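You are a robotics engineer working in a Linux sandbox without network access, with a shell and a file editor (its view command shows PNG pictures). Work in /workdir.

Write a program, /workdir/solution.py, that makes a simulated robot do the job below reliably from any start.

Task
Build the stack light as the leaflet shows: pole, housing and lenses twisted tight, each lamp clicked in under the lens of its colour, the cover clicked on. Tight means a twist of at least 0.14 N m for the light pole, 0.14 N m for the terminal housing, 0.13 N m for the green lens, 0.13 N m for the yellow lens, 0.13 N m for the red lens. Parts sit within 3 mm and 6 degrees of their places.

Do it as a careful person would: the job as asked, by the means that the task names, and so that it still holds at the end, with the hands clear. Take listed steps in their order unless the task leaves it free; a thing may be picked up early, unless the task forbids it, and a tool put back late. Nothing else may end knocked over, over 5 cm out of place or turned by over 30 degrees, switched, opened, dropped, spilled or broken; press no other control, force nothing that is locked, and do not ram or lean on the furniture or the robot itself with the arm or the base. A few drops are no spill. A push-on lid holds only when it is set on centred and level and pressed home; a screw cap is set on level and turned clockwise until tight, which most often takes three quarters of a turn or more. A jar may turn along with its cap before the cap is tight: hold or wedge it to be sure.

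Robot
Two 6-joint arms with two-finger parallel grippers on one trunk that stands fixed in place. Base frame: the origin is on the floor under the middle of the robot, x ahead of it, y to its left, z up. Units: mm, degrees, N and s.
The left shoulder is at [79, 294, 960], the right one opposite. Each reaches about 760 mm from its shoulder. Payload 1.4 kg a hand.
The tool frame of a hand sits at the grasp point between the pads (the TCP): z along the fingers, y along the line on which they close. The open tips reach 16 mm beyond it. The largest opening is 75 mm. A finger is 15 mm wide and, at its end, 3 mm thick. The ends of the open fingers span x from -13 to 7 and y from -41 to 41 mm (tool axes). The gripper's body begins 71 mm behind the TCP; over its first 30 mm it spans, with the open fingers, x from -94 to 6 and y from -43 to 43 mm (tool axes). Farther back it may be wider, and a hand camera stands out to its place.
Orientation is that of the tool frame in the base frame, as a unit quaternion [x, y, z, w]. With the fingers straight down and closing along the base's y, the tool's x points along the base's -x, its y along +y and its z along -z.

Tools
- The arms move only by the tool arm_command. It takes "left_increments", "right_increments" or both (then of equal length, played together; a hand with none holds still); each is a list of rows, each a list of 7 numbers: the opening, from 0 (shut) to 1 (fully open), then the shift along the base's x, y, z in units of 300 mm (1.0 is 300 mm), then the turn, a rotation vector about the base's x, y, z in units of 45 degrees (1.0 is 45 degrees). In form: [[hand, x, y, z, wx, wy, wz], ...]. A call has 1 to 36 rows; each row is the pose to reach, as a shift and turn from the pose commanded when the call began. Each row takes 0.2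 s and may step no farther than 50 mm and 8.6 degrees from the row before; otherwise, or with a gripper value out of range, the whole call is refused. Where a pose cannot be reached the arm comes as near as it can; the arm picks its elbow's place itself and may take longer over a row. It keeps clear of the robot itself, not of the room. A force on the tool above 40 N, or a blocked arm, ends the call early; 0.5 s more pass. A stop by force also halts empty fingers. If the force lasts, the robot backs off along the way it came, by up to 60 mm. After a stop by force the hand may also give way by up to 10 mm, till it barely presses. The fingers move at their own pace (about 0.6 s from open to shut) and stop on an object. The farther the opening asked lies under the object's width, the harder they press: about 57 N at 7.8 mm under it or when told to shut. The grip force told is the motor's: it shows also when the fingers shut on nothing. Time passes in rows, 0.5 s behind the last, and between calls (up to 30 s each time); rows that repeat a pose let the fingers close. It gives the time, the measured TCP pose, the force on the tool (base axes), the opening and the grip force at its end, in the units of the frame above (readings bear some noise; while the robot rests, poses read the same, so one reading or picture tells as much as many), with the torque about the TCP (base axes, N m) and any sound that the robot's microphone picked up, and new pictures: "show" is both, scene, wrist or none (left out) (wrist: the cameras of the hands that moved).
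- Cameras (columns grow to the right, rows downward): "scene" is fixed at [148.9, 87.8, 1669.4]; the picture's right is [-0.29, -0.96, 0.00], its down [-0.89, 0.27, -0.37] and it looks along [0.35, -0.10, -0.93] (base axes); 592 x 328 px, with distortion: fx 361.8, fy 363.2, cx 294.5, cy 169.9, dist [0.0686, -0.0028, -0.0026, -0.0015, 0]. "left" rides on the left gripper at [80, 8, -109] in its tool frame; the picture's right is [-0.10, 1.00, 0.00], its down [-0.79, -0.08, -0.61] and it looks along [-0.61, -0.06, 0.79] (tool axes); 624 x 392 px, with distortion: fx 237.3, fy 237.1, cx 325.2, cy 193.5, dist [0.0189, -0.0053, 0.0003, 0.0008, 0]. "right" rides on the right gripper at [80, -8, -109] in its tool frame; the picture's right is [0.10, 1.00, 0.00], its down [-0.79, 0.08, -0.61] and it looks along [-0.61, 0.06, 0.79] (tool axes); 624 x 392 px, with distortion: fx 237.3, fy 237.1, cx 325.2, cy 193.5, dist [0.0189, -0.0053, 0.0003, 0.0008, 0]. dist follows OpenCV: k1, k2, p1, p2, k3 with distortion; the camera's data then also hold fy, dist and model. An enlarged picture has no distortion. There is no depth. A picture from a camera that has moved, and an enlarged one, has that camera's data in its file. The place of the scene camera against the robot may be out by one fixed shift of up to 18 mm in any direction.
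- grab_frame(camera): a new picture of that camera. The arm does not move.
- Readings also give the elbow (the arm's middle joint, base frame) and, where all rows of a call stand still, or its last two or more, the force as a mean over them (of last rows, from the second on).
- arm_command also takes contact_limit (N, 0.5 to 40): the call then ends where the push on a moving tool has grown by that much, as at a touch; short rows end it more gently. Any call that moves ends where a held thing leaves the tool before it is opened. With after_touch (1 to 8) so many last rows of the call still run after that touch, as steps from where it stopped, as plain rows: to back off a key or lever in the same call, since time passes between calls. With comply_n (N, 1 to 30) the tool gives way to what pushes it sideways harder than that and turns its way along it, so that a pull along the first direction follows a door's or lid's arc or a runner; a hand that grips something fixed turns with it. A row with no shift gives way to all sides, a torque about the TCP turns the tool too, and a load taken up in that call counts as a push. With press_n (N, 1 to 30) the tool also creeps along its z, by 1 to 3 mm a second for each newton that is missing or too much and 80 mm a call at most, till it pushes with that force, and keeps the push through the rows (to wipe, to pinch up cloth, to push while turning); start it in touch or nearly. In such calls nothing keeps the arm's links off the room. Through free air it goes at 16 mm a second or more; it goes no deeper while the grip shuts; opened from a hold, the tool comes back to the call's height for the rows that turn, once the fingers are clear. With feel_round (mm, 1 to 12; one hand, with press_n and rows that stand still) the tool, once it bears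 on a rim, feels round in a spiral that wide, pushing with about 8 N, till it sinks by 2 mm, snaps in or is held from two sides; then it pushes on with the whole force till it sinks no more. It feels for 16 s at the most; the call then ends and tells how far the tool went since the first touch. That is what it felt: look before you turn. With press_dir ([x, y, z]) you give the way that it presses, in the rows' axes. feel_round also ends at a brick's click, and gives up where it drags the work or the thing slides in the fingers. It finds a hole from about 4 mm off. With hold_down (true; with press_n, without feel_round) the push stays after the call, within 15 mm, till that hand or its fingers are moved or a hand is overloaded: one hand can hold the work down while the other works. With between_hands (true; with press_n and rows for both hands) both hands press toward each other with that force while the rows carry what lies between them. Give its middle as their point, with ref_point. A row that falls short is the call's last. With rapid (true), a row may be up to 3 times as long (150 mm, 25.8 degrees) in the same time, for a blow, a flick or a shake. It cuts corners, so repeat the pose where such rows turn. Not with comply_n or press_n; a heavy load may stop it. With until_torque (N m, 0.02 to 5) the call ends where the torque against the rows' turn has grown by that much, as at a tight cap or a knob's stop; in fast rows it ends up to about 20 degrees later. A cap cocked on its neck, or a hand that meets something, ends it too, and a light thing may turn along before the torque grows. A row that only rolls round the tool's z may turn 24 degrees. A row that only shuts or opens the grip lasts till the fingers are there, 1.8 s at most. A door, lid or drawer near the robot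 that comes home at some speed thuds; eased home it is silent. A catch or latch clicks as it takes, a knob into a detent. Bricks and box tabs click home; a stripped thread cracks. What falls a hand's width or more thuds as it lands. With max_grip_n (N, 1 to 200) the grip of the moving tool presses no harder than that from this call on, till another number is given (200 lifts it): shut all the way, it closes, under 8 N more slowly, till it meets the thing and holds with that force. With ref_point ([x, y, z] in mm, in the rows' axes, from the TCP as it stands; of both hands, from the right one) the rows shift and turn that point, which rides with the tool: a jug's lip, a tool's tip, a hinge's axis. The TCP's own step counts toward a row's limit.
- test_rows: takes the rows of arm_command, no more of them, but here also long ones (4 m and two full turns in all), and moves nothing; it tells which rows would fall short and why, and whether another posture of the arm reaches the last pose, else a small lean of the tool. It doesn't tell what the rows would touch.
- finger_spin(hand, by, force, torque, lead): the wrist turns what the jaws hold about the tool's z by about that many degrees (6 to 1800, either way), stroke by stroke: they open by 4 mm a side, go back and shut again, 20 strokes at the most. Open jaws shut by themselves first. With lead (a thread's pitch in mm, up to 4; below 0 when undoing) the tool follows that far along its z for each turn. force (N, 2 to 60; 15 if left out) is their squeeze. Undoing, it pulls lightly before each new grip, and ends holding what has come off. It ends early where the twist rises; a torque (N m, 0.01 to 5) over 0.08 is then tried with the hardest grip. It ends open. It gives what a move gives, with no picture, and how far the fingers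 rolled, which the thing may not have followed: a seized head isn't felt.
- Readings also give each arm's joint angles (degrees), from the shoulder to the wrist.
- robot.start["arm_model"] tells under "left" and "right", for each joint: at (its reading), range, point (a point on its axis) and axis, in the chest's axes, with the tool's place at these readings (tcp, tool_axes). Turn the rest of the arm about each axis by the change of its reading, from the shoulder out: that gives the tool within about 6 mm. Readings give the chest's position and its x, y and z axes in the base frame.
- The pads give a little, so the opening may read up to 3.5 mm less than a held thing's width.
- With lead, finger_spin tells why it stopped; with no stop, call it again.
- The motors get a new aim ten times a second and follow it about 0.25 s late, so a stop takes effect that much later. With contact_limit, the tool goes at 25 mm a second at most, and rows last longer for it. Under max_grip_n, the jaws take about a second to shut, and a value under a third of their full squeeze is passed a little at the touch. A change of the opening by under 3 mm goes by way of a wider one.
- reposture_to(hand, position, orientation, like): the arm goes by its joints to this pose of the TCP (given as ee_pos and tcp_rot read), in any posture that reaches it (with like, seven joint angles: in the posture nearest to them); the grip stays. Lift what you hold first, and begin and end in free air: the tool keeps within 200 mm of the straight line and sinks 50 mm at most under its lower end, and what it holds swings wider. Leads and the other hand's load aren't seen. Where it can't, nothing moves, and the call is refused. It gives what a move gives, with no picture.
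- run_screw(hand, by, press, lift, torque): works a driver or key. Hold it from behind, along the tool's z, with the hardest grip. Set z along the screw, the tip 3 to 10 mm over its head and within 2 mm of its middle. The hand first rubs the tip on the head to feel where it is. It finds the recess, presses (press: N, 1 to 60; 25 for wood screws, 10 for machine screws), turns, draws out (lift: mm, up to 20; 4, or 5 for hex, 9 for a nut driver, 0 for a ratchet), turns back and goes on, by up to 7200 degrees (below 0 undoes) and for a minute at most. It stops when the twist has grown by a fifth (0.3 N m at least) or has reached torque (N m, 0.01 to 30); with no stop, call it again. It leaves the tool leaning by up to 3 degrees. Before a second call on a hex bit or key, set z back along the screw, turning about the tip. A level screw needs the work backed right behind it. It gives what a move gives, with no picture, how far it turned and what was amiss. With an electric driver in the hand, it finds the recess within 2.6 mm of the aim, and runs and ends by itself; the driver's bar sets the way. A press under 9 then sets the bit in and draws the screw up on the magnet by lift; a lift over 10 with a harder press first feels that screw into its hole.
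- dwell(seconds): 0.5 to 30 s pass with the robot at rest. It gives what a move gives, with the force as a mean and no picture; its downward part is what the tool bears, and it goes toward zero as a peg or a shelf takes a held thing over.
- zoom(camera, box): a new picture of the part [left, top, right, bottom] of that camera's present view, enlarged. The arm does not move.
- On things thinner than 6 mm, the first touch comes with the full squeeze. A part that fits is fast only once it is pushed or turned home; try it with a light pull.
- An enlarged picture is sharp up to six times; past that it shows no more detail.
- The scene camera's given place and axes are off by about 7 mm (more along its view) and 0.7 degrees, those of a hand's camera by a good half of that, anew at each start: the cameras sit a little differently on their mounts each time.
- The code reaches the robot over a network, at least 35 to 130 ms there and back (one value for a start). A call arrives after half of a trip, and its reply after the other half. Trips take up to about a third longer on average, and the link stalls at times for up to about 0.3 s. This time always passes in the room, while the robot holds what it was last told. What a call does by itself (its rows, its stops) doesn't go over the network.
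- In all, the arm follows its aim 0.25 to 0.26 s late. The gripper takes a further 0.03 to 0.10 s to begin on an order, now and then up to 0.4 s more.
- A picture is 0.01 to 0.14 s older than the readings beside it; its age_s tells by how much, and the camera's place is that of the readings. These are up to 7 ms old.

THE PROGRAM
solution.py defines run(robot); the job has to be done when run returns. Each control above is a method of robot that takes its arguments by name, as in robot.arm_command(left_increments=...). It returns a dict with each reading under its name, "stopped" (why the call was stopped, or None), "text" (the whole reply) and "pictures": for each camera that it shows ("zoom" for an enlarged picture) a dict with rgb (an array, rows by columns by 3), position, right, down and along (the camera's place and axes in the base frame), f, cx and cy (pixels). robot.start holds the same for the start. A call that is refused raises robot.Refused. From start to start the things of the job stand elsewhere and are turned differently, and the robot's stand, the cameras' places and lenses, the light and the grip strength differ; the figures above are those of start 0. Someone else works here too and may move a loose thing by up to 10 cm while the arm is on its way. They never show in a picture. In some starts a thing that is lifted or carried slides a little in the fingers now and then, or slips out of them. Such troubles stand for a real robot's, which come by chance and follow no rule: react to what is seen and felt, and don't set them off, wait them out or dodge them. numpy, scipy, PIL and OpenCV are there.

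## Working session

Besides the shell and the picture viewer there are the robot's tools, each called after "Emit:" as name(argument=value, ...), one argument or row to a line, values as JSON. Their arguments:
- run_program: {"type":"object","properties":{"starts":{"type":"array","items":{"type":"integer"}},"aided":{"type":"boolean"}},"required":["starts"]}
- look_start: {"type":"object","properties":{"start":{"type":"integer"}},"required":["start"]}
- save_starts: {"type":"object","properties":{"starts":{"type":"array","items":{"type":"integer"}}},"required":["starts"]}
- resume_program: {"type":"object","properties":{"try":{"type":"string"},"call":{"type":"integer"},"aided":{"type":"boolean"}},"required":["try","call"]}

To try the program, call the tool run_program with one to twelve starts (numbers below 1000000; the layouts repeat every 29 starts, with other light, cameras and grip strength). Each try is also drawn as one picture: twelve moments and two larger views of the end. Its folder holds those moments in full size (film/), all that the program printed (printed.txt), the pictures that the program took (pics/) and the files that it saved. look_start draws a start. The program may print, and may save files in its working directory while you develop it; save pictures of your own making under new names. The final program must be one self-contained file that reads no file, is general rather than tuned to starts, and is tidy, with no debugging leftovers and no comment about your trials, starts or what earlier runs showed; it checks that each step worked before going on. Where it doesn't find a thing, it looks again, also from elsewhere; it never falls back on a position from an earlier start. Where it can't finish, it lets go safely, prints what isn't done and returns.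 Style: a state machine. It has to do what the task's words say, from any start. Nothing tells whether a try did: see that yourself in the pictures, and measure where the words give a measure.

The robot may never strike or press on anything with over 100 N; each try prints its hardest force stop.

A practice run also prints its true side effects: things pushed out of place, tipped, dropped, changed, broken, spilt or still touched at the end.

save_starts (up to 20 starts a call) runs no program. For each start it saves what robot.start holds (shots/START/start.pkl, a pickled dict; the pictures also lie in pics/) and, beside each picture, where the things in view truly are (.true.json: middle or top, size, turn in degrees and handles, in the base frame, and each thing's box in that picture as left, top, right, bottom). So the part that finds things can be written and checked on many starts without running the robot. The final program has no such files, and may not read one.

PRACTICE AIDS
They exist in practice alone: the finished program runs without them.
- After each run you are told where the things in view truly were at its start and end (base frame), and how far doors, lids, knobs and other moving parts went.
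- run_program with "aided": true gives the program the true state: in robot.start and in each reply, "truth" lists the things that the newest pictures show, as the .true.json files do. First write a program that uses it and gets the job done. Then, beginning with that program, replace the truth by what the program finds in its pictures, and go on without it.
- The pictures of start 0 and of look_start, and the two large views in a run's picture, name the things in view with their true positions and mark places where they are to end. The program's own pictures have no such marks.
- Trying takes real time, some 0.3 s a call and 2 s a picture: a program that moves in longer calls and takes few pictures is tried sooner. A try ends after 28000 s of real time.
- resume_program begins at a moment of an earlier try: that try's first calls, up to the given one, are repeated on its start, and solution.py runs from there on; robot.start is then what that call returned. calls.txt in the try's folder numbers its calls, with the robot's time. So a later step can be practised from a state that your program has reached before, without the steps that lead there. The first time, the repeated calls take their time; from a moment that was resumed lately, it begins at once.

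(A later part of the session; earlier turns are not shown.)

```bash
cd /workdir && cat src/a_*.py src/b_*.py
```

```text
"""Builds the stack light with two arms.

Units are mm, degrees, N and N m. A pose is a 4 x 4 matrix in the base frame.
"""
import contextlib
import copy
import functools
import itertools
from collections import namedtuple

import cv2
import numpy as np
from scipy.spatial import ConvexHull
from scipy.spatial.transform import Rotation

# ---------------------------------------------------------------- geometry

UP = np.array([0.0, 0.0, 1.0])
SIDE = {"left": 1, "right": -1}


def rot(vector):
    """The rotation matrix of a rotation vector."""
    return cv2.Rodrigues(np.radians(np.array(vector, float)))[0]


def rotvec(matrix):
    return np.degrees(Rotation.from_matrix(matrix[:3, :3]).as_rotvec())


def pose(matrix, place):
    out = np.eye(4)
    out[:3, :3], out[:3, 3] = matrix, place
    return out


def inverse(frame):
    return pose(frame[:3, :3].T, -frame[:3, :3].T @ frame[:3, 3])


def apply(frame, points):
    return np.asarray(points) @ frame[:3, :3].T + frame[:3, 3]


def shifted(frame, shift):
    return pose(frame[:3, :3], frame[:3, 3] + shift)


def turned(frame, vector, about):
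    """The pose turned by a rotation vector about a point."""
    turn = rot(vector)
    return pose(turn, about - turn @ about) @ frame


def unit(vector):
    return vector / (np.linalg.norm(vector, axis=-1, keepdims=True) + 1e-12)


def turn_between(a, b):
    """The shortest rotation vector that takes direction a to direction b."""
    normal = np.cross(a, b)
    return unit(normal) * np.degrees(np.arctan2(np.linalg.norm(normal), a @ b))


def heading(vector):
    return np.degrees(np.arctan2(vector[1], vector[0]))


def level(angle):
    """The level unit vector with this heading."""
    return np.array([np.cos(np.radians(angle)), np.sin(np.radians(angle)), 0.0])


def lies(axis):
    return abs(axis[2]) < 0.5


def wrap(angle):
    return (angle + 180) % 360 - 180


def attitude(yaw, tilt):
    """Tool axes with level jaws, the fingers leaning from straight down toward the heading yaw."""
    return rot([0, 0, yaw]) @ rot([0, 180 - tilt, 0])


def box(xs, ys, zs):
    return np.array(list(itertools.product(xs, ys, zs)), float)


def lattice(low, high, step=1):
    """A grid of points in a plane, as rows by columns by two."""
    return np.stack(np.meshgrid(np.arange(low[0], high[0], step), np.arange(low[1], high[1], step)), -1)


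def apart(a, b):
    """The level distance between points."""
    return np.linalg.norm(np.asarray(a)[..., :2] - np.asarray(b)[..., :2], axis=-1)


# -------------------------------------------------------------- kinematics

REST_ANGLES = np.array([0.0, 0, 90, 0, 90, 0])


class Chain:
    """The six joints of one arm, taken from the robot's own arm model."""

    def __init__(self, start, hand):
        model = start["arm_model"][hand]
        chest = pose(np.array(start["chest axes"]).T, start["chest position"])
        joints = [i for i, (low, high) in enumerate(model["range"]) if high > low]
        self.low, self.high = np.array(model["range"])[joints].T
        points, axes, moved = [], [], chest
        for i, rest in zip(joints, REST_ANGLES):
            point, axis = np.array(model["point"][i]), unit(np.array(model["axis"][i]))
            points.append(apply(moved, point))
            axes.append(moved[:3, :3] @ axis)
            moved = moved @ turned(np.eye(4), axis * (rest - model["at"][i]), point)
        self.points, self.axes = np.array(points), np.round(axes)
        tool = moved @ pose(np.array(model["tool_axes"]).T, model["tcp"])
        self.tool = pose(np.round(tool[:3, :3]), tool[:3, 3])
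        self.base = self.points[0] * [1, 1, 0]
        self.twists = np.zeros((6, 4, 4))
        self.twists[:, :3, :3] = np.cross(np.eye(3), self.axes[:, None])
        self.twists[:, :3, 3] = np.cross(self.points, self.axes)

    def frames(self, q):
        """How each link has moved from its place at the rest angles, in one posture or in each of many."""
        steps = (np.eye(4) + np.sin(angle) * twist + (1 - np.cos(angle)) * (twist @ twist)
                 for angle, twist in zip(np.radians(q - REST_ANGLES).T[..., None, None], self.twists))
        return np.array(list(itertools.accumulate(steps, np.matmul)))

    def forward(self, q):
        return self.frames(q)[-1] @ self.tool

    def levers(self, q, at=None):
        """How a point (the TCP if none is given) moves with each joint, in mm for each radian."""
        frames = self.frames(q)
        twists = frames @ self.twists @ np.linalg.inv(frames)
        at = (frames[-1] @ self.tool)[:3, 3] if at is None else at
        return np.einsum("jab,...b->...ja", twists[:, :3, :3], at) + twists[:, :3, 3]

    def solve(self, tool):
        """The elbow-up joint angles for a tool pose, whatever their limits; None if out of reach."""
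        base, shoulder, elbow, pitch, yaw, roll = self.points
        link = tool @ inverse(self.tool)
        wrist = apply(link, [yaw[0], yaw[1], roll[2]]) - base
        swing = heading(wrist)
        turn = rot([0, 0, -swing]) @ link[:3, :3]
        dip = np.arctan2(-turn[2, 0], turn[0, 0])
        sideways = np.degrees(np.arcsin(np.clip(turn[1, 0], -1, 1)))
        spin = np.degrees(np.arctan2(-turn[1, 2], turn[1, 1]))
        out = np.hypot(*wrist[:2]) - (shoulder - base)[0] - (yaw - pitch)[0] * np.cos(dip)
        high = wrist[2] - (shoulder - base)[2] + (yaw - pitch)[0] * np.sin(dip)
        upper, fore, span = np.linalg.norm(elbow - shoulder), np.linalg.norm(pitch - elbow), np.hypot(out, high)
        if not abs(upper - fore) < span < upper + fore:
            return None
        bend = np.arccos((span ** 2 - upper ** 2 - fore ** 2) / (2 * upper * fore))
        lean = np.degrees(np.arctan2(out, high) - np.arctan2(fore * np.sin(bend), upper + fore * np.cos(bend)))
        fold = np.degrees(bend + np.arcsin((pitch - elbow)[2] / fore))
        return np.array([swing * self.axes[0, 2], lean, fold, np.degrees(dip) + 90 - lean - fold,
                         90 + sideways * self.axes[4, 2], spin * self.axes[5, 0]])


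# ------------------------------------------------------------------ shapes

TABLE_Z = 740.0
TABLE, BLACK, HOLE, STEEL, BEIGE, GREEN, YELLOW, RED, OTHER, HIDDEN = range(10)
COLOURS = np.array([[160, 148, 122], [48, 48, 50], [12, 12, 12], [160, 160, 162], [150, 140, 120],
                    [30, 105, 60], [205, 150, 20], [150, 32, 30], [0, 0, 0], [0, 0, 0]], float)
TINTS = {"green": GREEN, "yellow": YELLOW, "red": RED}


def stud(z, face):
    return [(5.8, z, face), (5.8, z + 7, STEEL), (5, z + 7, STEEL), (5, z + 9, STEEL), (0, z + 9, STEEL)]


def neck(z):
    return [(25.05, z, BLACK), (21.4, z, BLACK), (21.4, z + 4.4, BLACK), (20.2, z + 6, BLACK),
            (5.6, z + 6, BLACK), (0, z + 6, HOLE)]


def lamp_profile(tint):
    return [(5.1, 0, BEIGE), (5.1, 9, BEIGE), (7.85, 9, BEIGE), (7.85, 12, BEIGE), (7.85, 27, tint),
            (6.05, 30.6, tint), (3.9, 32.5, tint), (2.1, 33.5, tint), (0, 34, tint)]


class Part:
    """A part of the kit: a solid of revolution, in rows of radius, height and the material up to that corner.

    When home, its underside lies overlap mm below the top of the part under it. The fingertips hold it
    at grip_height. Its holder is None on the table, else the arm that grips it or the part that it sits on.
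    """

    def __init__(self, name, profile, weight, grip_height, under=None, overlap=0, torque=None):
        self.name, self.weight, self.grip_height = name, weight, grip_height
        self.under, self.overlap, self.torque = under, overlap, torque
        self.profile = np.array([(0, 0, BLACK)] + profile, float)
        self.radius, self.height = self.profile[:, :2].max(0)
        self.width = 2 * self.profile[self.profile[:, 1] > grip_height, 0].max()
        self.storey = under.storey + under.height - overlap if under else 0
        self.found = self.sought = self.fast = False
        self.holder = None

    def middle(self, base, axis):
        return base + axis * self.height / 2

    def stature(self, axis):
        """How high its middle is over the table when it rests there with this axis."""
        return self.radius if lies(axis) else self.height / 2

    def resting(self, spot, axis):
        """Its place when it rests on the table with its middle over a spot."""
        return np.r_[spot[:2], TABLE_Z + self.stature(axis)] - axis * self.height / 2, axis


def kit():
    """The parts in the order in which the leaflet builds them."""
    foot = Part("light foot", [(45, 0, BLACK), (45, 9, BLACK), (42, 12, BLACK), (17, 12, BLACK), (17, 19, BLACK),
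                               (16, 20, BLACK)] + stud(20, BLACK), 6.5, 14.5)
    pole = Part("light pole", [(12.5, 0, STEEL), (12.5, 50, STEEL)] + stud(50, STEEL), 0.8, 22, foot, 9, 0.14)
    parts = [foot, pole, Part("terminal housing", [(25.05, 0, BLACK)] + neck(34), 0.7, 12, pole, 9, 0.14)]
    for colour, tint in TINTS.items():
        parts += [Part(colour + " lamp", lamp_profile(tint), 0.1, 17, parts[-1], 9),
                  Part(colour + " lens", [(25.05, 0, tint), (25.05, 40, tint)] + neck(46), 0.7, 18, parts[-1], 6, 0.13)]
    cover = [(25.05, 0, BLACK), (25.05, 14, BLACK), (24.2, 15, BLACK), (0, 15, BLACK)]
    return parts + [Part("top cover", cover, 0.2, 4, parts[-1], 6)]


LYING = [level(angle) for angle in range(0, 360, 30)]
RESTS = [UP, -UP] + LYING  # the axes that a fallen part may have
FULL_OPENING = 75.0

# A finger in tool axes, with y counted outward from its pad: its outline, and two hulls that fill it.
FINGER_OUTLINE = np.array([(-35, 0.7, -18.8), (-6.7, -0.2, 15), (5.3, 0, 16.4), (7.4, 2, 14.1),
                           (8.6, 6.2, -14.7), (9.2, 20.1, -49.4)])
FINGER_WAIST = [(8.6, 6.2, -14.7), (8.6, 0.3, -14.7), (-31.6, 0.6, -14.7), (-31.6, 6.2, -14.7)]
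FINGER_HULLS = [np.array(FINGER_WAIST + [(-6.7, -0.2, 15), (-6.7, 2, 15), (5.3, 0, 16.4), (7.4, 2, 14.1)]),
                np.array(FINGER_WAIST + [(9.3, 22, -53), (10, 24, -72), (10, 1, -72), (-80, 1, -72),
                                         (-80, 24, -72)])]
PALM = box((-94, 11), (-45, 45), (-135, -64))


def nominal_mount(hand):
    """Where a hand's camera is meant to sit in the tool frame."""
    side = SIDE[hand]
    return pose(rot([0, 0, 90 + 5.6 * side]) @ rot([-37.75, 0, 0]), [80.2, 7.85 * side, -109])


def opening_for(width):
    return min(width + 30, FULL_OPENING)


def hand_hulls(opening):
    """Convex point sets that make up a gripper, in tool axes."""
    return [PALM] + [(hull + [0, opening / 2, 0]) * [1, side, 1] for hull in FINGER_HULLS for side in (-1, 1)]


# ------------------------------------------------------------------ vision


def tones(rgb):
    """Log brightness and two log colour ratios, which shading hardly changes."""
    log = np.log(np.asarray(rgb, np.float32) + 20)
    return np.stack([log.mean(-1), 1.5 * (log[..., 0] - log[..., 1]),
                     1.5 * (log[..., :2].mean(-1) - log[..., 2])], -1)


TONES = tones(COLOURS)


def sample(image, pixels, method=cv2.INTER_LINEAR):
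    pixels = pixels.astype(np.float32)
    return cv2.remap(image, pixels[..., 0], pixels[..., 1], method, borderMode=cv2.BORDER_REPLICATE)


def grown(mask, radius):
    """A mask widened by so many pixels, or narrowed if that is below 0."""
    disc = cv2.getStructuringElement(cv2.MORPH_ELLIPSE, (2 * abs(radius) + 1,) * 2)
    return (cv2.dilate if radius > 0 else cv2.erode)(mask.astype(np.uint8), disc) > 0


def inset(mask):
    """How many pixels each pixel lies inside a mask."""
    return cv2.distanceTransform(mask.astype(np.uint8), cv2.DIST_L2, cv2.DIST_MASK_PRECISE)


class View:
    """A picture without distortion, with its pinhole model."""

    def __init__(self, rgb, focal, centre):
        self.rgb, self.focal, self.centre = rgb.astype(np.float32), focal, centre
        self.size = np.array(rgb.shape[1::-1])
        self.tones = tones(cv2.GaussianBlur(self.rgb, (0, 0), 0.8))
        self.light = cv2.GaussianBlur((self.rgb / 255) ** 2.2, (0, 0), 0.6)

    @classmethod
    def of(cls, picture, gains):
        rgb, focal, cx, cy = picture["rgb"], picture["f"], picture["cx"], picture["cy"]
        if picture.get("dist") is not None:
            real, ideal = (np.array([[focal, 0, cx], [0, fy, cy], [0, 0, 1]]) for fy in (picture["fy"], focal))
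            grid = cv2.initUndistortRectifyMap(real, np.array(picture["dist"]), None, ideal, rgb.shape[1::-1],
                                               cv2.CV_32FC2)[0]
            rgb = sample(rgb, grid, cv2.INTER_CUBIC)
        return cls(rgb * gains, focal, np.array([cx, cy]) - 0.5)

    def materials(self):
        """What each pixel seems to be made of."""
        bright, red, yellow = np.moveaxis(self.tones - TONES[TABLE], -1, 0)
        tests = {GREEN: red < -0.35, RED: red > 0.65, YELLOW: yellow > 0.45,
                 TABLE: (abs(red) < 0.06) & (abs(yellow) < 0.06) & (abs(bright + 0.22) < 0.45),
                 BLACK: bright < -0.42, STEEL: (yellow < -0.06) & (bright < 0.35)}
        return np.select(list(tests.values()), list(tests), OTHER).astype(np.uint8)

    def halved(self):
        small = cv2.resize(self.rgb, None, fx=0.5, fy=0.5, interpolation=cv2.INTER_AREA)
        return View(small, self.focal / 2, (self.centre - 0.5) / 2)

    def pixels(self, points):
        return points[..., :2] / points[..., 2:] * self.focal + self.centre

    def rays(self, pixels):
        return np.concatenate([(pixels - self.centre) / self.focal, np.ones(pixels.shape[:-1] + (1,))], -1)

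    def contains(self, pixels, margin=5):
        return (pixels > margin).all(-1) & (pixels < self.size - 1 - margin).all(-1)


def hit_solid(profile, base, axis, rays):
    """The depth at which rays from the origin meet a solid of revolution, and the material there."""
    depth, material = np.full(len(rays), np.inf), np.zeros(len(rays), int)
    radius, height = profile[:, :2].max(0)
    middle, length = base + axis * height / 2, (rays * rays).sum(1)
    near = middle @ middle - (rays @ middle) ** 2 / length < radius ** 2 + height ** 2 / 4 + 1
    if near.any():
        z0, dz = -base @ axis, (rays[near] @ axis)[:, None]
        a, b, c = length[near, None] - dz ** 2, -(rays[near] @ base)[:, None] - z0 * dz, base @ base - z0 ** 2
        (r1, h1), (r2, h2) = profile[:-1, :2].T, profile[1:, :2].T
        with np.errstate(all="ignore"):
            slope = (r2 - r1) / (h2 - h1)
            r0 = r1 + slope * (z0 - h1)
            qa, qb, qc = a - (slope * dz) ** 2, b - r0 * slope * dz, c - r0 ** 2
            t = np.where(h1 == h2, (h1 - z0) / dz, (-qb - np.sqrt(qb * qb - qa * qc)) / qa)
            z, r = z0 + t * dz, np.sqrt(a * t * t + 2 * b * t + c)
            met = np.where(h1 == h2, (r - r1) * (r - r2) <= 0, (z >= h1) & (z <= h2)) & (t > 0)
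        t = np.where(met, t, np.inf)
        depth[near], material[near] = t.min(1), profile[1:, 2][t.argmin(1)]
    return depth, material


def hit_hull(planes, rays):
    """The depth at which rays from the origin meet a convex body."""
    slope = rays @ planes[:, :3].T
    with np.errstate(all="ignore"):
        t = -planes[:, 3] / slope
    enter, leave = np.where(slope < 0, t, 0).max(1), np.where(slope > 0, t, np.inf).min(1)
    return np.where(enter < leave, enter, np.inf)


def contours(profile, base, axis, step):
    """Points and tangents of a solid's silhouette and colour borders, as seen from the origin."""
    height = -base @ axis
    toward = -base - height * axis
    distance, e1 = np.linalg.norm(toward), unit(toward)
    e2 = np.cross(axis, e1)
    run = np.diff(profile[:, :2], axis=0)
    offset = -run[:, 1] * profile[:-1, 0] - run[:, 0] * (height - profile[:-1, 1])
    points, tangents = [], []
    for i, (radius, z, material) in enumerate(profile[1:-1], 1):
        angle = np.linspace(-np.pi, np.pi, int(2 * np.pi * radius / step) + 4, endpoint=False)
        below, above = (run[k, 1] * distance * np.cos(angle) + offset[k] > 0 for k in (i - 1, i))
        angle = angle[(below != above) | (below & (material != profile[i + 1, 2]))][:, None]
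        points.append(base + axis * z + radius * (np.cos(angle) * e1 + np.sin(angle) * e2))
        tangents.append(np.cos(angle) * e2 - np.sin(angle) * e1)
        count = int(np.hypot(*run[i]) / step + 0.7)
        if count and abs(offset[i]) < run[i, 1] * distance:
            cosine = -offset[i] / (run[i, 1] * distance)
            along = profile[i, :2] + run[i] * (np.arange(count)[:, None] + 0.5) / count
            for side in (-1, 1):
                out = cosine * e1 + side * np.sqrt(1 - cosine ** 2) * e2
                points.append(base + along[:, 1:] * axis + along[:, :1] * out)
                tangents.append(np.tile(run[i, 0] * out + run[i, 1] * axis, (count, 1)))
    return np.vstack(points), np.vstack(tangents)


class Edges:
    """Points on model edges with their pixels and normals, and the change of tone expected across each."""

    def __init__(self, view, points, tangents):
        keep = (points[:, 2] > 20) & view.contains(view.pixels(points))
        self.view, self.points, self.pixels = view, points[keep], view.pixels(points[keep])
        self.normals = unit(1e3 * (view.pixels(self.points + 1e-3 * tangents[keep]) - self.pixels)[:, ::-1] * [1, -1])
        self.change, self.shiny = np.tile(TONES[TABLE] - TONES[BLACK], (len(self), 1)), np.zeros(len(self), bool)

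    def __len__(self):
        return len(self.points)

    def keep(self, chosen):
        self.points, self.pixels, self.normals = self.points[chosen], self.pixels[chosen], self.normals[chosen]
        self.change, self.shiny = self.change[chosen], self.shiny[chosen]

    def density(self):
        """How many pixels make a millimetre."""
        return self.view.focal / self.points[:, 2].mean()

    def slopes(self):
        """How far each edge moves along its normal when its point moves."""
        sink = -(self.normals * self.points[:, :2]).sum(1) / self.points[:, 2]
        return np.c_[self.normals, sink] * self.view.focal / self.points[:, 2:]

    def merit(self, steps, some=slice(None)):
        """How well steps of tone suit the edges. Between pale things hue counts most; metal may mirror anything."""
        sharpness = self.shiny[some] * 0.8 * np.tanh(np.linalg.norm(steps, axis=2) / 0.25)
        stress = np.where(abs(self.change[some, :1]) < 0.25, [0.25, 1, 1], 1)
        steps, change = steps * stress, self.change[some] * stress
        size = np.linalg.norm(change, axis=1)
        along = (steps * change).sum(2) / size
        agreement = np.tanh(1.8 * along / size) * np.clip(along / (np.linalg.norm(steps, axis=2) + 0.02), 0, 1)
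        return np.maximum(agreement, sharpness)

    def support(self, shifts):
        """For each shift of the whole outline, how well it lies on fitting edges."""
        some = slice(0, None, 1 + len(self) // 150)
        pixels, across = self.pixels[some] + shifts[:, None], 1.5 * self.normals[some]
        steps = sample(self.view.tones, pixels + across) - sample(self.view.tones, pixels - across)
        return self.merit(steps, some).mean(1)

    def locate(self, reach):
        """How far along its normal each edge really lies, and how much to trust that (0 if not found)."""
        places = np.arange(-reach - 3, reach + 3.01, 0.5)
        line = self.pixels[:, None] + self.normals[:, None] * places[:, None]
        rows, tone = np.arange(len(self)), sample(self.view.tones, line).swapaxes(0, 1)
        merit = self.merit(tone[9:-3] - tone[3:-9]).T
        best = (merit * np.exp(-0.5 * (places[6:-6] / (reach + 1)) ** 2)).argmax(1)
        light = sample(self.view.light, line, cv2.INTER_CUBIC)[rows[:, None], best[:, None] + np.arange(13)]
        before, after = light[:, 2], light[:, 10]
        rise = ((light[:, 2:] - light[:, :-2]) * (after - before)[:, None]).sum(2)
        peak = rise[:, 1:-1].argmax(1) + 1
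        a, b, c = rise[rows, peak - 1], rise[rows, peak], rise[rows, peak + 1]
        glare = 0.2 * (after - before).sum(1) / ((after + before).sum(1) + 1e-3)
        offset = places[best + peak + 1] + 0.25 * (a - c) / np.minimum(a - 2 * b + c, -1e-12) + glare
        found = (merit[rows, best] > 0.2) & (b >= a) & (b >= c)
        contrast = merit[rows, best] * np.linalg.norm(self.change, axis=1)
        return np.where(found, offset, 0), found * np.clip(contrast / 0.6, 0.2, 1)


class Scene:
    """Solids of revolution (profile, base, axis) before a camera, and convex bodies that may hide them."""

    def __init__(self, solids, bodies):
        self.solids, self.bodies = solids, [ConvexHull(points).equations for points in bodies]

    def cast(self, rays):
        """The depth and material of what each ray meets first."""
        shape, rays = rays.shape[:-1], rays.reshape(-1, 3)
        depth, material = np.full(len(rays), np.inf), np.full(len(rays), TABLE)
        hits = [hit_solid(*solid, rays) for solid in self.solids]
        for hit, kind in hits + [(hit_hull(planes, rays), HIDDEN) for planes in self.bodies]:
            material = np.where(hit < depth, kind, material)
            depth = np.minimum(hit, depth)
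        return depth.reshape(shape), material.reshape(shape)

    def mask(self, view):
        """The pixels that show any of it."""
        depth = self.cast(view.rays(lattice((1, 1), view.size, 3)))[0]
        return sample(np.isfinite(depth).astype(np.float32), (lattice((0, 0), view.size) - 1) / 3) > 0

    def edges(self, view, solid):
        """The edges of a solid that should show clearly in the view."""
        profile, base, axis = solid
        edges = Edges(view, *contours(profile, base, axis, 2.5 * max(base[2], 80) / view.focal))
        if len(edges):
            across = edges.pixels + edges.normals * np.array([-2, -0.15, 0.15, 2])[:, None, None]
            depth, kind = self.cast(view.rays(across))
            edges.change, edges.shiny = TONES[kind[2]] - TONES[kind[1]], np.isin(kind, (STEEL, BEIGE)).any(0)
            edges.keep((abs(depth[1:3].min(0) - edges.points[:, 2]) < 5) & (kind[0] == kind[1]) & (kind[2] == kind[3])
                       & (kind != HIDDEN).all(0) & (np.linalg.norm(edges.change, axis=1) > 0.15))
        return edges
```

```bash
cd /workdir && cat src/c_*.py src/d_*.py
```

```text
# -------------------------------------------------------------------- arms

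STIFFNESS = np.array([1.4, 1.4, 1.4, 0.175, 0.175, 0.175])  # N m for each degree that a joint lags
FRICTION = np.array([0.5, 0.4, 0.38, 0.97, 1.0, 1.0])  # degrees of lag before an unloaded joint follows
BINDING = np.array([0, 0.135, 0.125, 0.28, 0.28, 0])  # what each N m of load adds to that
DROOP = np.array([0, 0.033, 0.025, 0.16, 0.16, 0])  # degrees that a freed joint sinks for each N m of load
PLAY = np.array([0.15, 0, 0, 0.15, 0.15, 0.1])  # degrees of backlash each way
SHAKE = np.array([0.45, 1.4, -1.05, 1.15, 1.0, 0.9])
SHOULDER, WRIST = np.array([0, 1, 0, 0, 0, 0]), np.array([0, 0, 0, 1, 1, 0])
LINK_MASSES = np.array([1.47, 0.98, 0.47, 0.4, 0.7])
LINK_MIDDLES = [(80, 1092), (203, 1254), (399, 1323), (434, 1284), (465, 1284)]
HEAVY, TUCK = 3, np.array([0, -0.7, 0, 1.7, 0, 0])
HOVER = 70  # mm over a grip at which a hand arrives and leaves
STRETCHED = 50  # degrees of elbow bend under which the arm swings on after a move
SLACK = 0.11  # degrees of joint error that change with every move

# What is learnt of an arm from its pictures: the expected values and their spreads.
ARM_ERRORS = {
    "offset": ([0] * 6, [0.5, 0.6, 0.7, 2.4, 1.8, 2.2]),
    "gain": ([0] * 6, [0.15, 0.3, 0.3, 0.5, 0.3, 0.15]),
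    "flex": ([0.08, 0.08, 0.08, 0.6, 0.6, 0.5], [0.02, 0.04, 0.05, 0.3, 0.3, 0.3]),
    "slack": ([0] * 6, [SLACK] * 6),
    "stand": ([0, 0, 0, 0, -1], [15, 5, 5, 0.25, 0.5]),
    "mount": ([0] * 6, [2.7, 2.7, 5.5, 0.35, 0.35, 0.35]),
}


class Setback(Exception):
    """A step did not go as planned."""


class Belief:
    """A Gaussian estimate of named blocks of numbers."""

    def __init__(self):
        self.mean, self.cov, self.slots = np.zeros(0), np.zeros((0, 0)), {}

    def __getitem__(self, name):
        return self.mean[self.slots[name]]

    def reset(self, name, value, spread):
        """Start a block afresh, with one deviation for each of its numbers."""
        if name not in self.slots:
            self.slots[name] = slice(len(self.mean), len(self.mean) + len(value))
            self.mean, self.cov = np.pad(self.mean, (0, len(value))), np.pad(self.cov, (0, len(value)))
        self.fade(name, 0.0)
        self.mean[self.slots[name]] = value
        self.loosen(name, spread)

    def fade(self, name, share):
        slot = self.slots[name]
        self.mean[slot] *= share
        self.cov[:, slot] *= share
        self.cov.T[:, slot] *= share

    def loosen(self, name, spread):
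        """Add doubt: one deviation for each number, or rows of deviations that go together."""
        rows = np.diag(spread) if np.ndim(spread) == 1 else spread
        self.cov[self.slots[name], self.slots[name]] += rows.T @ rows

    def saved(self):
        return self.mean.copy(), self.cov.copy()

    def restore(self, saved):
        self.mean, self.cov = (each.copy() for each in saved)

    def slopes(self, function):
        """The derivative of a function that reads this belief."""
        now, columns = function(), []
        for i in range(len(self.mean)):
            self.mean[i] += 1e-4
            columns.append((function() - now) / 1e-4)
            self.mean[i] -= 1e-4
        return np.array(columns).T

    def learn(self, misses):
        """Update so that misses(), in units of their noise, become small; a few of them may be false."""
        prior = self.mean.copy()
        for scale in (30, 10, 4, 2):
            slopes, miss = self.slopes(misses), misses()
            link = self.cov @ slopes.T
            gain = link @ np.linalg.inv(slopes @ link + np.diag((1 + (miss / scale) ** 2) ** 2 * scale / 2))
            self.mean = prior + gain @ (slopes @ (self.mean - prior) - miss)
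        self.cov -= gain @ link.T


class Arm:
    """One arm: its readings, the estimate of where it truly is, and motion that allows for its soft joints.

    A posture is a set of true joint angles; q is what the motors read.
    """

    def __init__(self, rig, hand):
        self.rig, self.hand, self.chain, self.belief = rig, hand, Chain(rig.robot.start, hand), rig.belief
        for name, (value, spread) in ARM_ERRORS.items():
            self.belief.reset((hand, name), value, spread)
        self.q = self.load = self.force = self.torque = self.opening = None
        self.play, self.press, self.gains = np.zeros(6), 0.0, np.ones(3)
        self.read(rig.robot.start)
        self.aim, self.grip = self.q.copy(), FULL_OPENING
        self.belief.learn(lambda: (self.tool() - self.chain.forward(self.q))[:3, 3] / 6)

    def read(self, reply):
        """Take in the readings of a reply."""
        def value(name):
            return np.array(reply[f"{self.hand}_{name}"], float)
        q = np.delete(value("joint angles"), 2)
        slopes, miss = np.radians(self.chain.levers(q)), value("ee_pos") - self.chain.forward(q)[:3, 3]
        q += slopes @ np.linalg.solve(slopes.T @ slopes + 4 * np.eye(3), miss)
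        if self.q is not None:
            self.play = np.clip(self.play - 0.6 * (q - self.q), -PLAY, PLAY)
            self.unsettle(np.exp(-abs(q - self.q) / 4 - abs(q - self.q).max() / 40))
        self.q, self.load = q, self.loads(q)
        self.force, self.torque, self.opening = value("contact_force"), value("wrist_torque"), float(value("opening"))

    def unsettle(self, share):
        """Keep only this share of what is known of the small errors that change with every move."""
        self.belief.fade((self.hand, "slack"), share)
        self.belief.loosen((self.hand, "slack"), np.full(6, SLACK) * np.sqrt(1 - share ** 2))

    def strain(self):
        """Allow for the links bending under a contact that has just begun or ended."""
        self.belief.loosen((self.hand, "slack"), np.full(6, 1.5 * SLACK))

    def loads(self, q):
        """The torques on the joints from the arm's weight and from its push."""
        middles = [apply(frame, [x, self.chain.base[1], z]) for frame, (x, z) in zip(self.chain.frames(q)[1:], LINK_MIDDLES)]
        levers = np.tril(self.chain.levers(q, np.array(middles))[..., 2], 1)
        return (self.press * self.chain.levers(q)[:, 2] - 9.81 * LINK_MASSES @ levers) / 1000

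    def error(self, q, load):
        """How far the joints truly stand from the readings q."""
        offset, gain, flex, slack = (self.belief[self.hand, name] for name in ("offset", "gain", "flex", "slack"))
        return offset + slack + self.play + gain * np.radians(q - [25, 35, 70, 60, 90, 0]) + flex * load

    def posture(self):
        return self.q + self.error(self.q, self.load)

    def stand(self):
        """How the whole arm is shifted and tipped against its model."""
        x, y, z, roll, pitch = self.belief[self.hand, "stand"]
        return shifted(turned(np.eye(4), [roll, pitch, 0], self.chain.points[0]), [x, y, z])

    def tool(self, posture=None):
        """Where the tool truly is, now or in a given posture."""
        return self.stand() @ self.chain.forward(self.posture() if posture is None else posture)

    def mount(self):
        change = self.belief[self.hand, "mount"]
        return nominal_mount(self.hand) @ pose(rot(change[3:]), change[:3])

    def camera(self):
        return self.tool() @ self.mount()

    def bearing(self, place):
        return heading(place - self.chain.base)

    def solve(self, tool, margin=0.0):
        """The posture for a tool pose; None if it lies within margin degrees of a limit or a straight elbow."""
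        posture = self.chain.solve(inverse(self.stand()) @ tool)
        if posture is None:
            return None
        q = posture - self.error(self.q, self.load)
        return posture if min((q - self.chain.low).min(), (self.chain.high - q).min(), q[2] - 18) > margin else None

    def friction(self):
        return FRICTION + BINDING * abs(self.load)

    def aim_for(self, posture):
        """The motors' aims that hold a posture while the tool pushes down with the present press."""
        guess = posture - self.error(self.q, self.load)
        load, bracing = self.loads(guess), -self.press * self.chain.levers(posture)[:, 2] / 1000 / STIFFNESS
        if self.press > 0:
            bracing += np.clip(bracing, -self.friction(), self.friction())
        return posture - self.error(guess, load) - DROOP * load + bracing

    def send(self, aims):
        """Give the motors these aims, one a row."""
        rows = []
        for aim in aims:
            aim = np.clip(aim, self.chain.low + 0.3, self.chain.high - 0.3)
            aim[2] = max(aim[2], 16)
            last = rows[-1] if rows else self.aim
            step = inverse(self.chain.forward(last)) @ self.chain.forward(aim)
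            count = 1 + int(max(np.linalg.norm(step[:3, 3]) / 46, np.linalg.norm(rotvec(step)) / 8.2))
            rows += list(np.linspace(last, aim, count + 1)[1:])
        for first in range(0, len(rows), 36):
            start, increments = self.chain.forward(self.aim), []
            for goal in self.chain.forward(np.array(rows[first:first + 36])):
                increments.append(np.r_[self.grip / FULL_OPENING, (goal - start)[:3, 3] / 300,
                                        rotvec(goal @ inverse(start)) / 45].tolist())
            reply = self.rig.call("arm_command", **{self.hand + "_increments": increments})
            self.aim = rows[first + len(increments) - 1]
            if reply["stopped"] or "out of reach" in reply["text"]:
                self.rig.regain(self)
                raise Setback(reply["stopped"] or "a pose was out of reach")
        if self.q[2] < STRETCHED:
            self.rig.call("dwell", seconds=0.5)

    def follow(self, path):
        """Run on from the first posture of a path, one a row, leading each joint by what its friction makes it lag."""
        aims, lead = [], self.aim - self.aim_for(path[0])
        for last, posture in zip(path, path[1:]):
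            limit = 0.9 * (FRICTION + BINDING * abs(self.loads(posture)))
            lead = np.clip(lead + 4 * (posture - last), -limit, limit)
            aims.append(self.aim_for(posture) + lead)
        self.send(aims + [aims[-1], self.aim_for(path[-1])])

    def run_through(self, postures, speed):
        """Follow the way through some postures at speed mm a row, with gentle ends."""
        postures = np.array([self.posture()] + list(postures))
        strides = np.linalg.norm(np.diff(self.chain.forward(postures)[:, :3, 3], axis=0), axis=1)
        swings = abs(np.diff(postures, axis=0)) / [5, 5, 5, 7, 7, 8]
        rows = np.r_[0, np.cumsum(np.maximum(strides / speed, swings.max(1)) + 1e-6)]
        steps = np.arange(3 + int(rows[-1]))
        times = np.r_[0, np.cumsum(np.minimum(np.minimum(steps, steps[::-1]) + 0.5, 2.5))]
        self.follow(np.array([np.interp(times * rows[-1] / times[-1], rows, joint) for joint in postures.T]).T)

    def need(self, tool):
        posture = self.solve(tool, -1.5)
        if posture is None:
            raise Setback("a pose is out of reach")
        return posture

    def line(self, goal):
        """The postures on the straight way to a nearby pose."""
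        start = self.tool()
        turn, shift = rotvec(goal @ inverse(start)), (goal - start)[:3, 3]
        return [self.need(shifted(turned(start, turn * share, start[:3, 3]), shift * share))
                for share in np.linspace(0.2, 1, 5)]

    def move(self, goal, speed=10):
        self.run_through(self.line(goal), speed)

    def above(self, tool):
        """The pose a little above another, leaning away from the base as far as the joints demand."""
        for lean in (0, 8, 16, 24):
            raised = shifted(turned(tool, level(self.bearing(tool[:3, 3]) - 90) * lean, tool[:3, 3]), UP * HOVER)
            if self.solve(raised, 1) is not None:
                break
        return raised

    def withdraw(self, weight=0.0):
        """Draw the hand up, with a load of this weight; a heavy one ends hanging under the wrist, to ease it."""
        self.press = -weight
        way = self.line(self.above(self.tool()))
        tilt = 180 - way[-1][1:4].sum()
        if weight > HEAVY and tilt > 35:
            way.append(way[-1] + (tilt - 30) * TUCK)
        self.run_through(way, 12)

    def shake(self, aim, size=0.45, joints=1):
        """Shake the motors' aims and let the shake die away, so that the joints slip free and end at the aim."""
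        swings = [(-1) ** k * (np.sign(SHAKE) * self.friction() + SHAKE * beyond)
                  for k, beyond in enumerate(np.arange(size, -0.3, -0.12))]
        self.send([aim + swing * joints for swing in swings for _ in range(2)] + [aim])

    def settle(self, posture, tolerance, joints=1):
        """Bring the tool within tolerance mm of where it is in a nearby posture, as far as a few tries allow."""
        aim = self.aim_for(posture)
        for _ in range(4):
            if np.linalg.norm((self.tool() - self.tool(posture))[:3, 3]) < tolerance:
                break
            self.shake(aim, joints=joints)
            trace('settle', self.hand[0], self.posture() - posture, (self.tool() - self.tool(posture))[:3, 3], tolerance, self.load[1:4], self.press)
            aim += 0.4 * joints * np.clip(posture - self.posture(), -1, 1)

    def bear(self, press):
        """Change the downward push of the tool; below 0 it carries a weight."""
        posture, self.press = self.posture(), press
        self.send(np.linspace(self.aim, self.aim_for(posture), 4)[1:])
        self.strain()

    def push(self, force):
        """Press down for a moment."""
        posture, self.press = self.posture(), force
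        pushing, self.press = self.aim_for(posture), 0.0
        ramp = list(np.linspace(self.aim_for(posture), pushing, 3 + int(force / 3)))
        self.send(ramp + [pushing] + ramp[::-1])
        self.strain()

        self.grip = opening
        self.send([self.aim] * 4)
        self.strain()

    def let_go(self):
        self.bear(0)
        self.set_grip(opening_for(self.opening))


# ----------------------------------------------------------------- sensing


class Fit:
    """One Kalman update of the belief from the edges in a view.

    state() gives six numbers for each thing in the view; outline(view) gives, by index, a thing's
    edges and how they move with its six numbers.
    """
    MATCH = 0.45

    def __init__(self, belief, state, outline):
        self.belief, self.outline, self.prior = belief, outline, belief.mean.copy()
        self.slopes = belief.slopes(state)
        self.link = belief.cov @ self.slopes.T
        self.spread = self.slopes @ self.link
        self.evidence = {}
        self.moved = self.gain = self.doubt = None
        self.solve()

    def solve(self):
        size = len(self.spread)
        weight, pull = np.zeros((size, size)), np.zeros(size)
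        for k, (block, vector) in self.evidence.items():
            weight[6 * k:6 * k + 6, 6 * k:6 * k + 6], pull[6 * k:6 * k + 6] = block, vector
        shrink = np.linalg.inv(np.eye(size) + weight @ self.spread)
        self.belief.mean = self.prior + self.link @ shrink @ pull
        self.moved, self.gain = (self.spread @ shrink @ pull).reshape(-1, 6), shrink @ weight
        self.doubt = self.spread - self.spread @ self.gain @ self.spread

    def weigh(self, k, edges, slopes, offsets, weights, bias):
        """Note the evidence of one outline, which as a whole may be swollen, scaled or shifted by about bias pixels."""
        spokes = edges.pixels - edges.pixels.mean(0)
        scale = (edges.normals * spokes).sum(1) / np.linalg.norm(spokes, axis=1).mean()
        scale *= max(1, 0.5 * edges.density())
        design = np.c_[slopes, np.sign(edges.change[:, 0]), scale, edges.normals]
        normal = (design.T * weights) @ design + np.diag([0] * 6 + [bias ** -2] * 4)
        pull = (design.T * weights) @ offsets
        drop = normal[:6, 6:] @ np.linalg.inv(normal[6:, 6:])
        self.evidence[k] = normal[:6, :6] - drop @ normal[6:, :6], pull[:6] - drop @ pull[6:]

    def blur(self, k, slopes):
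        """How many pixels a thing's edges may still be off."""
        doubt = self.doubt[6 * k:6 * k + 6, 6 * k:6 * k + 6]
        return np.sqrt(max(((slopes @ doubt) * slopes).sum(1).max(), 0))

    def catch(self, view):
        """Slide each uncertain outline over the view, clearest first; returns those that match nowhere."""
        missing, outlines = set(), self.outline(view)
        for k in sorted(outlines, key=lambda k: -np.linalg.norm(outlines[k][0].change, axis=1).sum()):
            if k not in outlines or self.blur(k, outlines[k][1]) < 1.5:
                continue
            edges, slopes = outlines[k]
            blur = self.blur(k, slopes)
            span = np.arange(-int(min(3 * blur, 45)), int(min(3 * blur, 45)) + 1, 1.0)
            shifts = np.stack(np.meshgrid(span, span), -1).reshape(-1, 2)
            support = edges.support(shifts) - 0.015 * (shifts ** 2).sum(1) / blur ** 2
            if support.max() < 0.25:
                missing.add(k)
                continue
            offsets = edges.normals @ shifts[support.argmax()] + slopes @ self.moved[k]
            self.weigh(k, edges, slopes, offsets, np.full(len(edges), 1 / len(edges)), 1.0)
            self.solve()
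            outlines = self.outline(view)
        return missing

    def refine(self, view, reach, skip):
        """Pull the outlines onto the edges within reach pixels; returns the share of each that then fits."""
        found = {}
        for k, (edges, slopes) in self.outline(view).items():
            offsets, trust = edges.locate(reach)
            found[k] = edges, slopes, offsets + slopes @ self.moved[k], trust
        for scale in (reach / 2, reach / 3, reach / 4):
            self.evidence = {}
            for k, (edges, slopes, offsets, trust) in found.items():
                if k not in skip:
                    weights = trust ** 2 / (1 + ((offsets - slopes @ self.moved[k]) / scale) ** 2)
                    self.weigh(k, edges, slopes, offsets, weights * min(1, 100 / len(edges)) / (reach / 4) ** 2, 0.2)
            self.solve()
        scores = {}
        for k, (edges, slopes, offsets, trust) in found.items():
            fits = (trust > 0) & (abs(offsets - slopes @ self.moved[k]) < max(1, 0.35 * edges.density()))
            scores[k] = np.average(fits, weights=np.minimum(np.linalg.norm(edges.change, axis=1), 0.7))
        return scores

    def run(self, view):
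        views = [view]
        while views[0].focal > 420:
            views.insert(0, views[0].halved())
        skip = self.catch(views[0])
        for picture, reach in [(views[0], 5), (views[0], 4)] + [(each, 3) for each in views] + [(view, 2)]:
            scores = self.refine(picture, reach, skip)
        scores = self.refine(view, 2, {k for k, score in scores.items() if score < self.MATCH})
        self.belief.cov -= self.link @ self.gain @ self.link.T
        self.belief.cov = (self.belief.cov + self.belief.cov.T) / 2
        return scores
```

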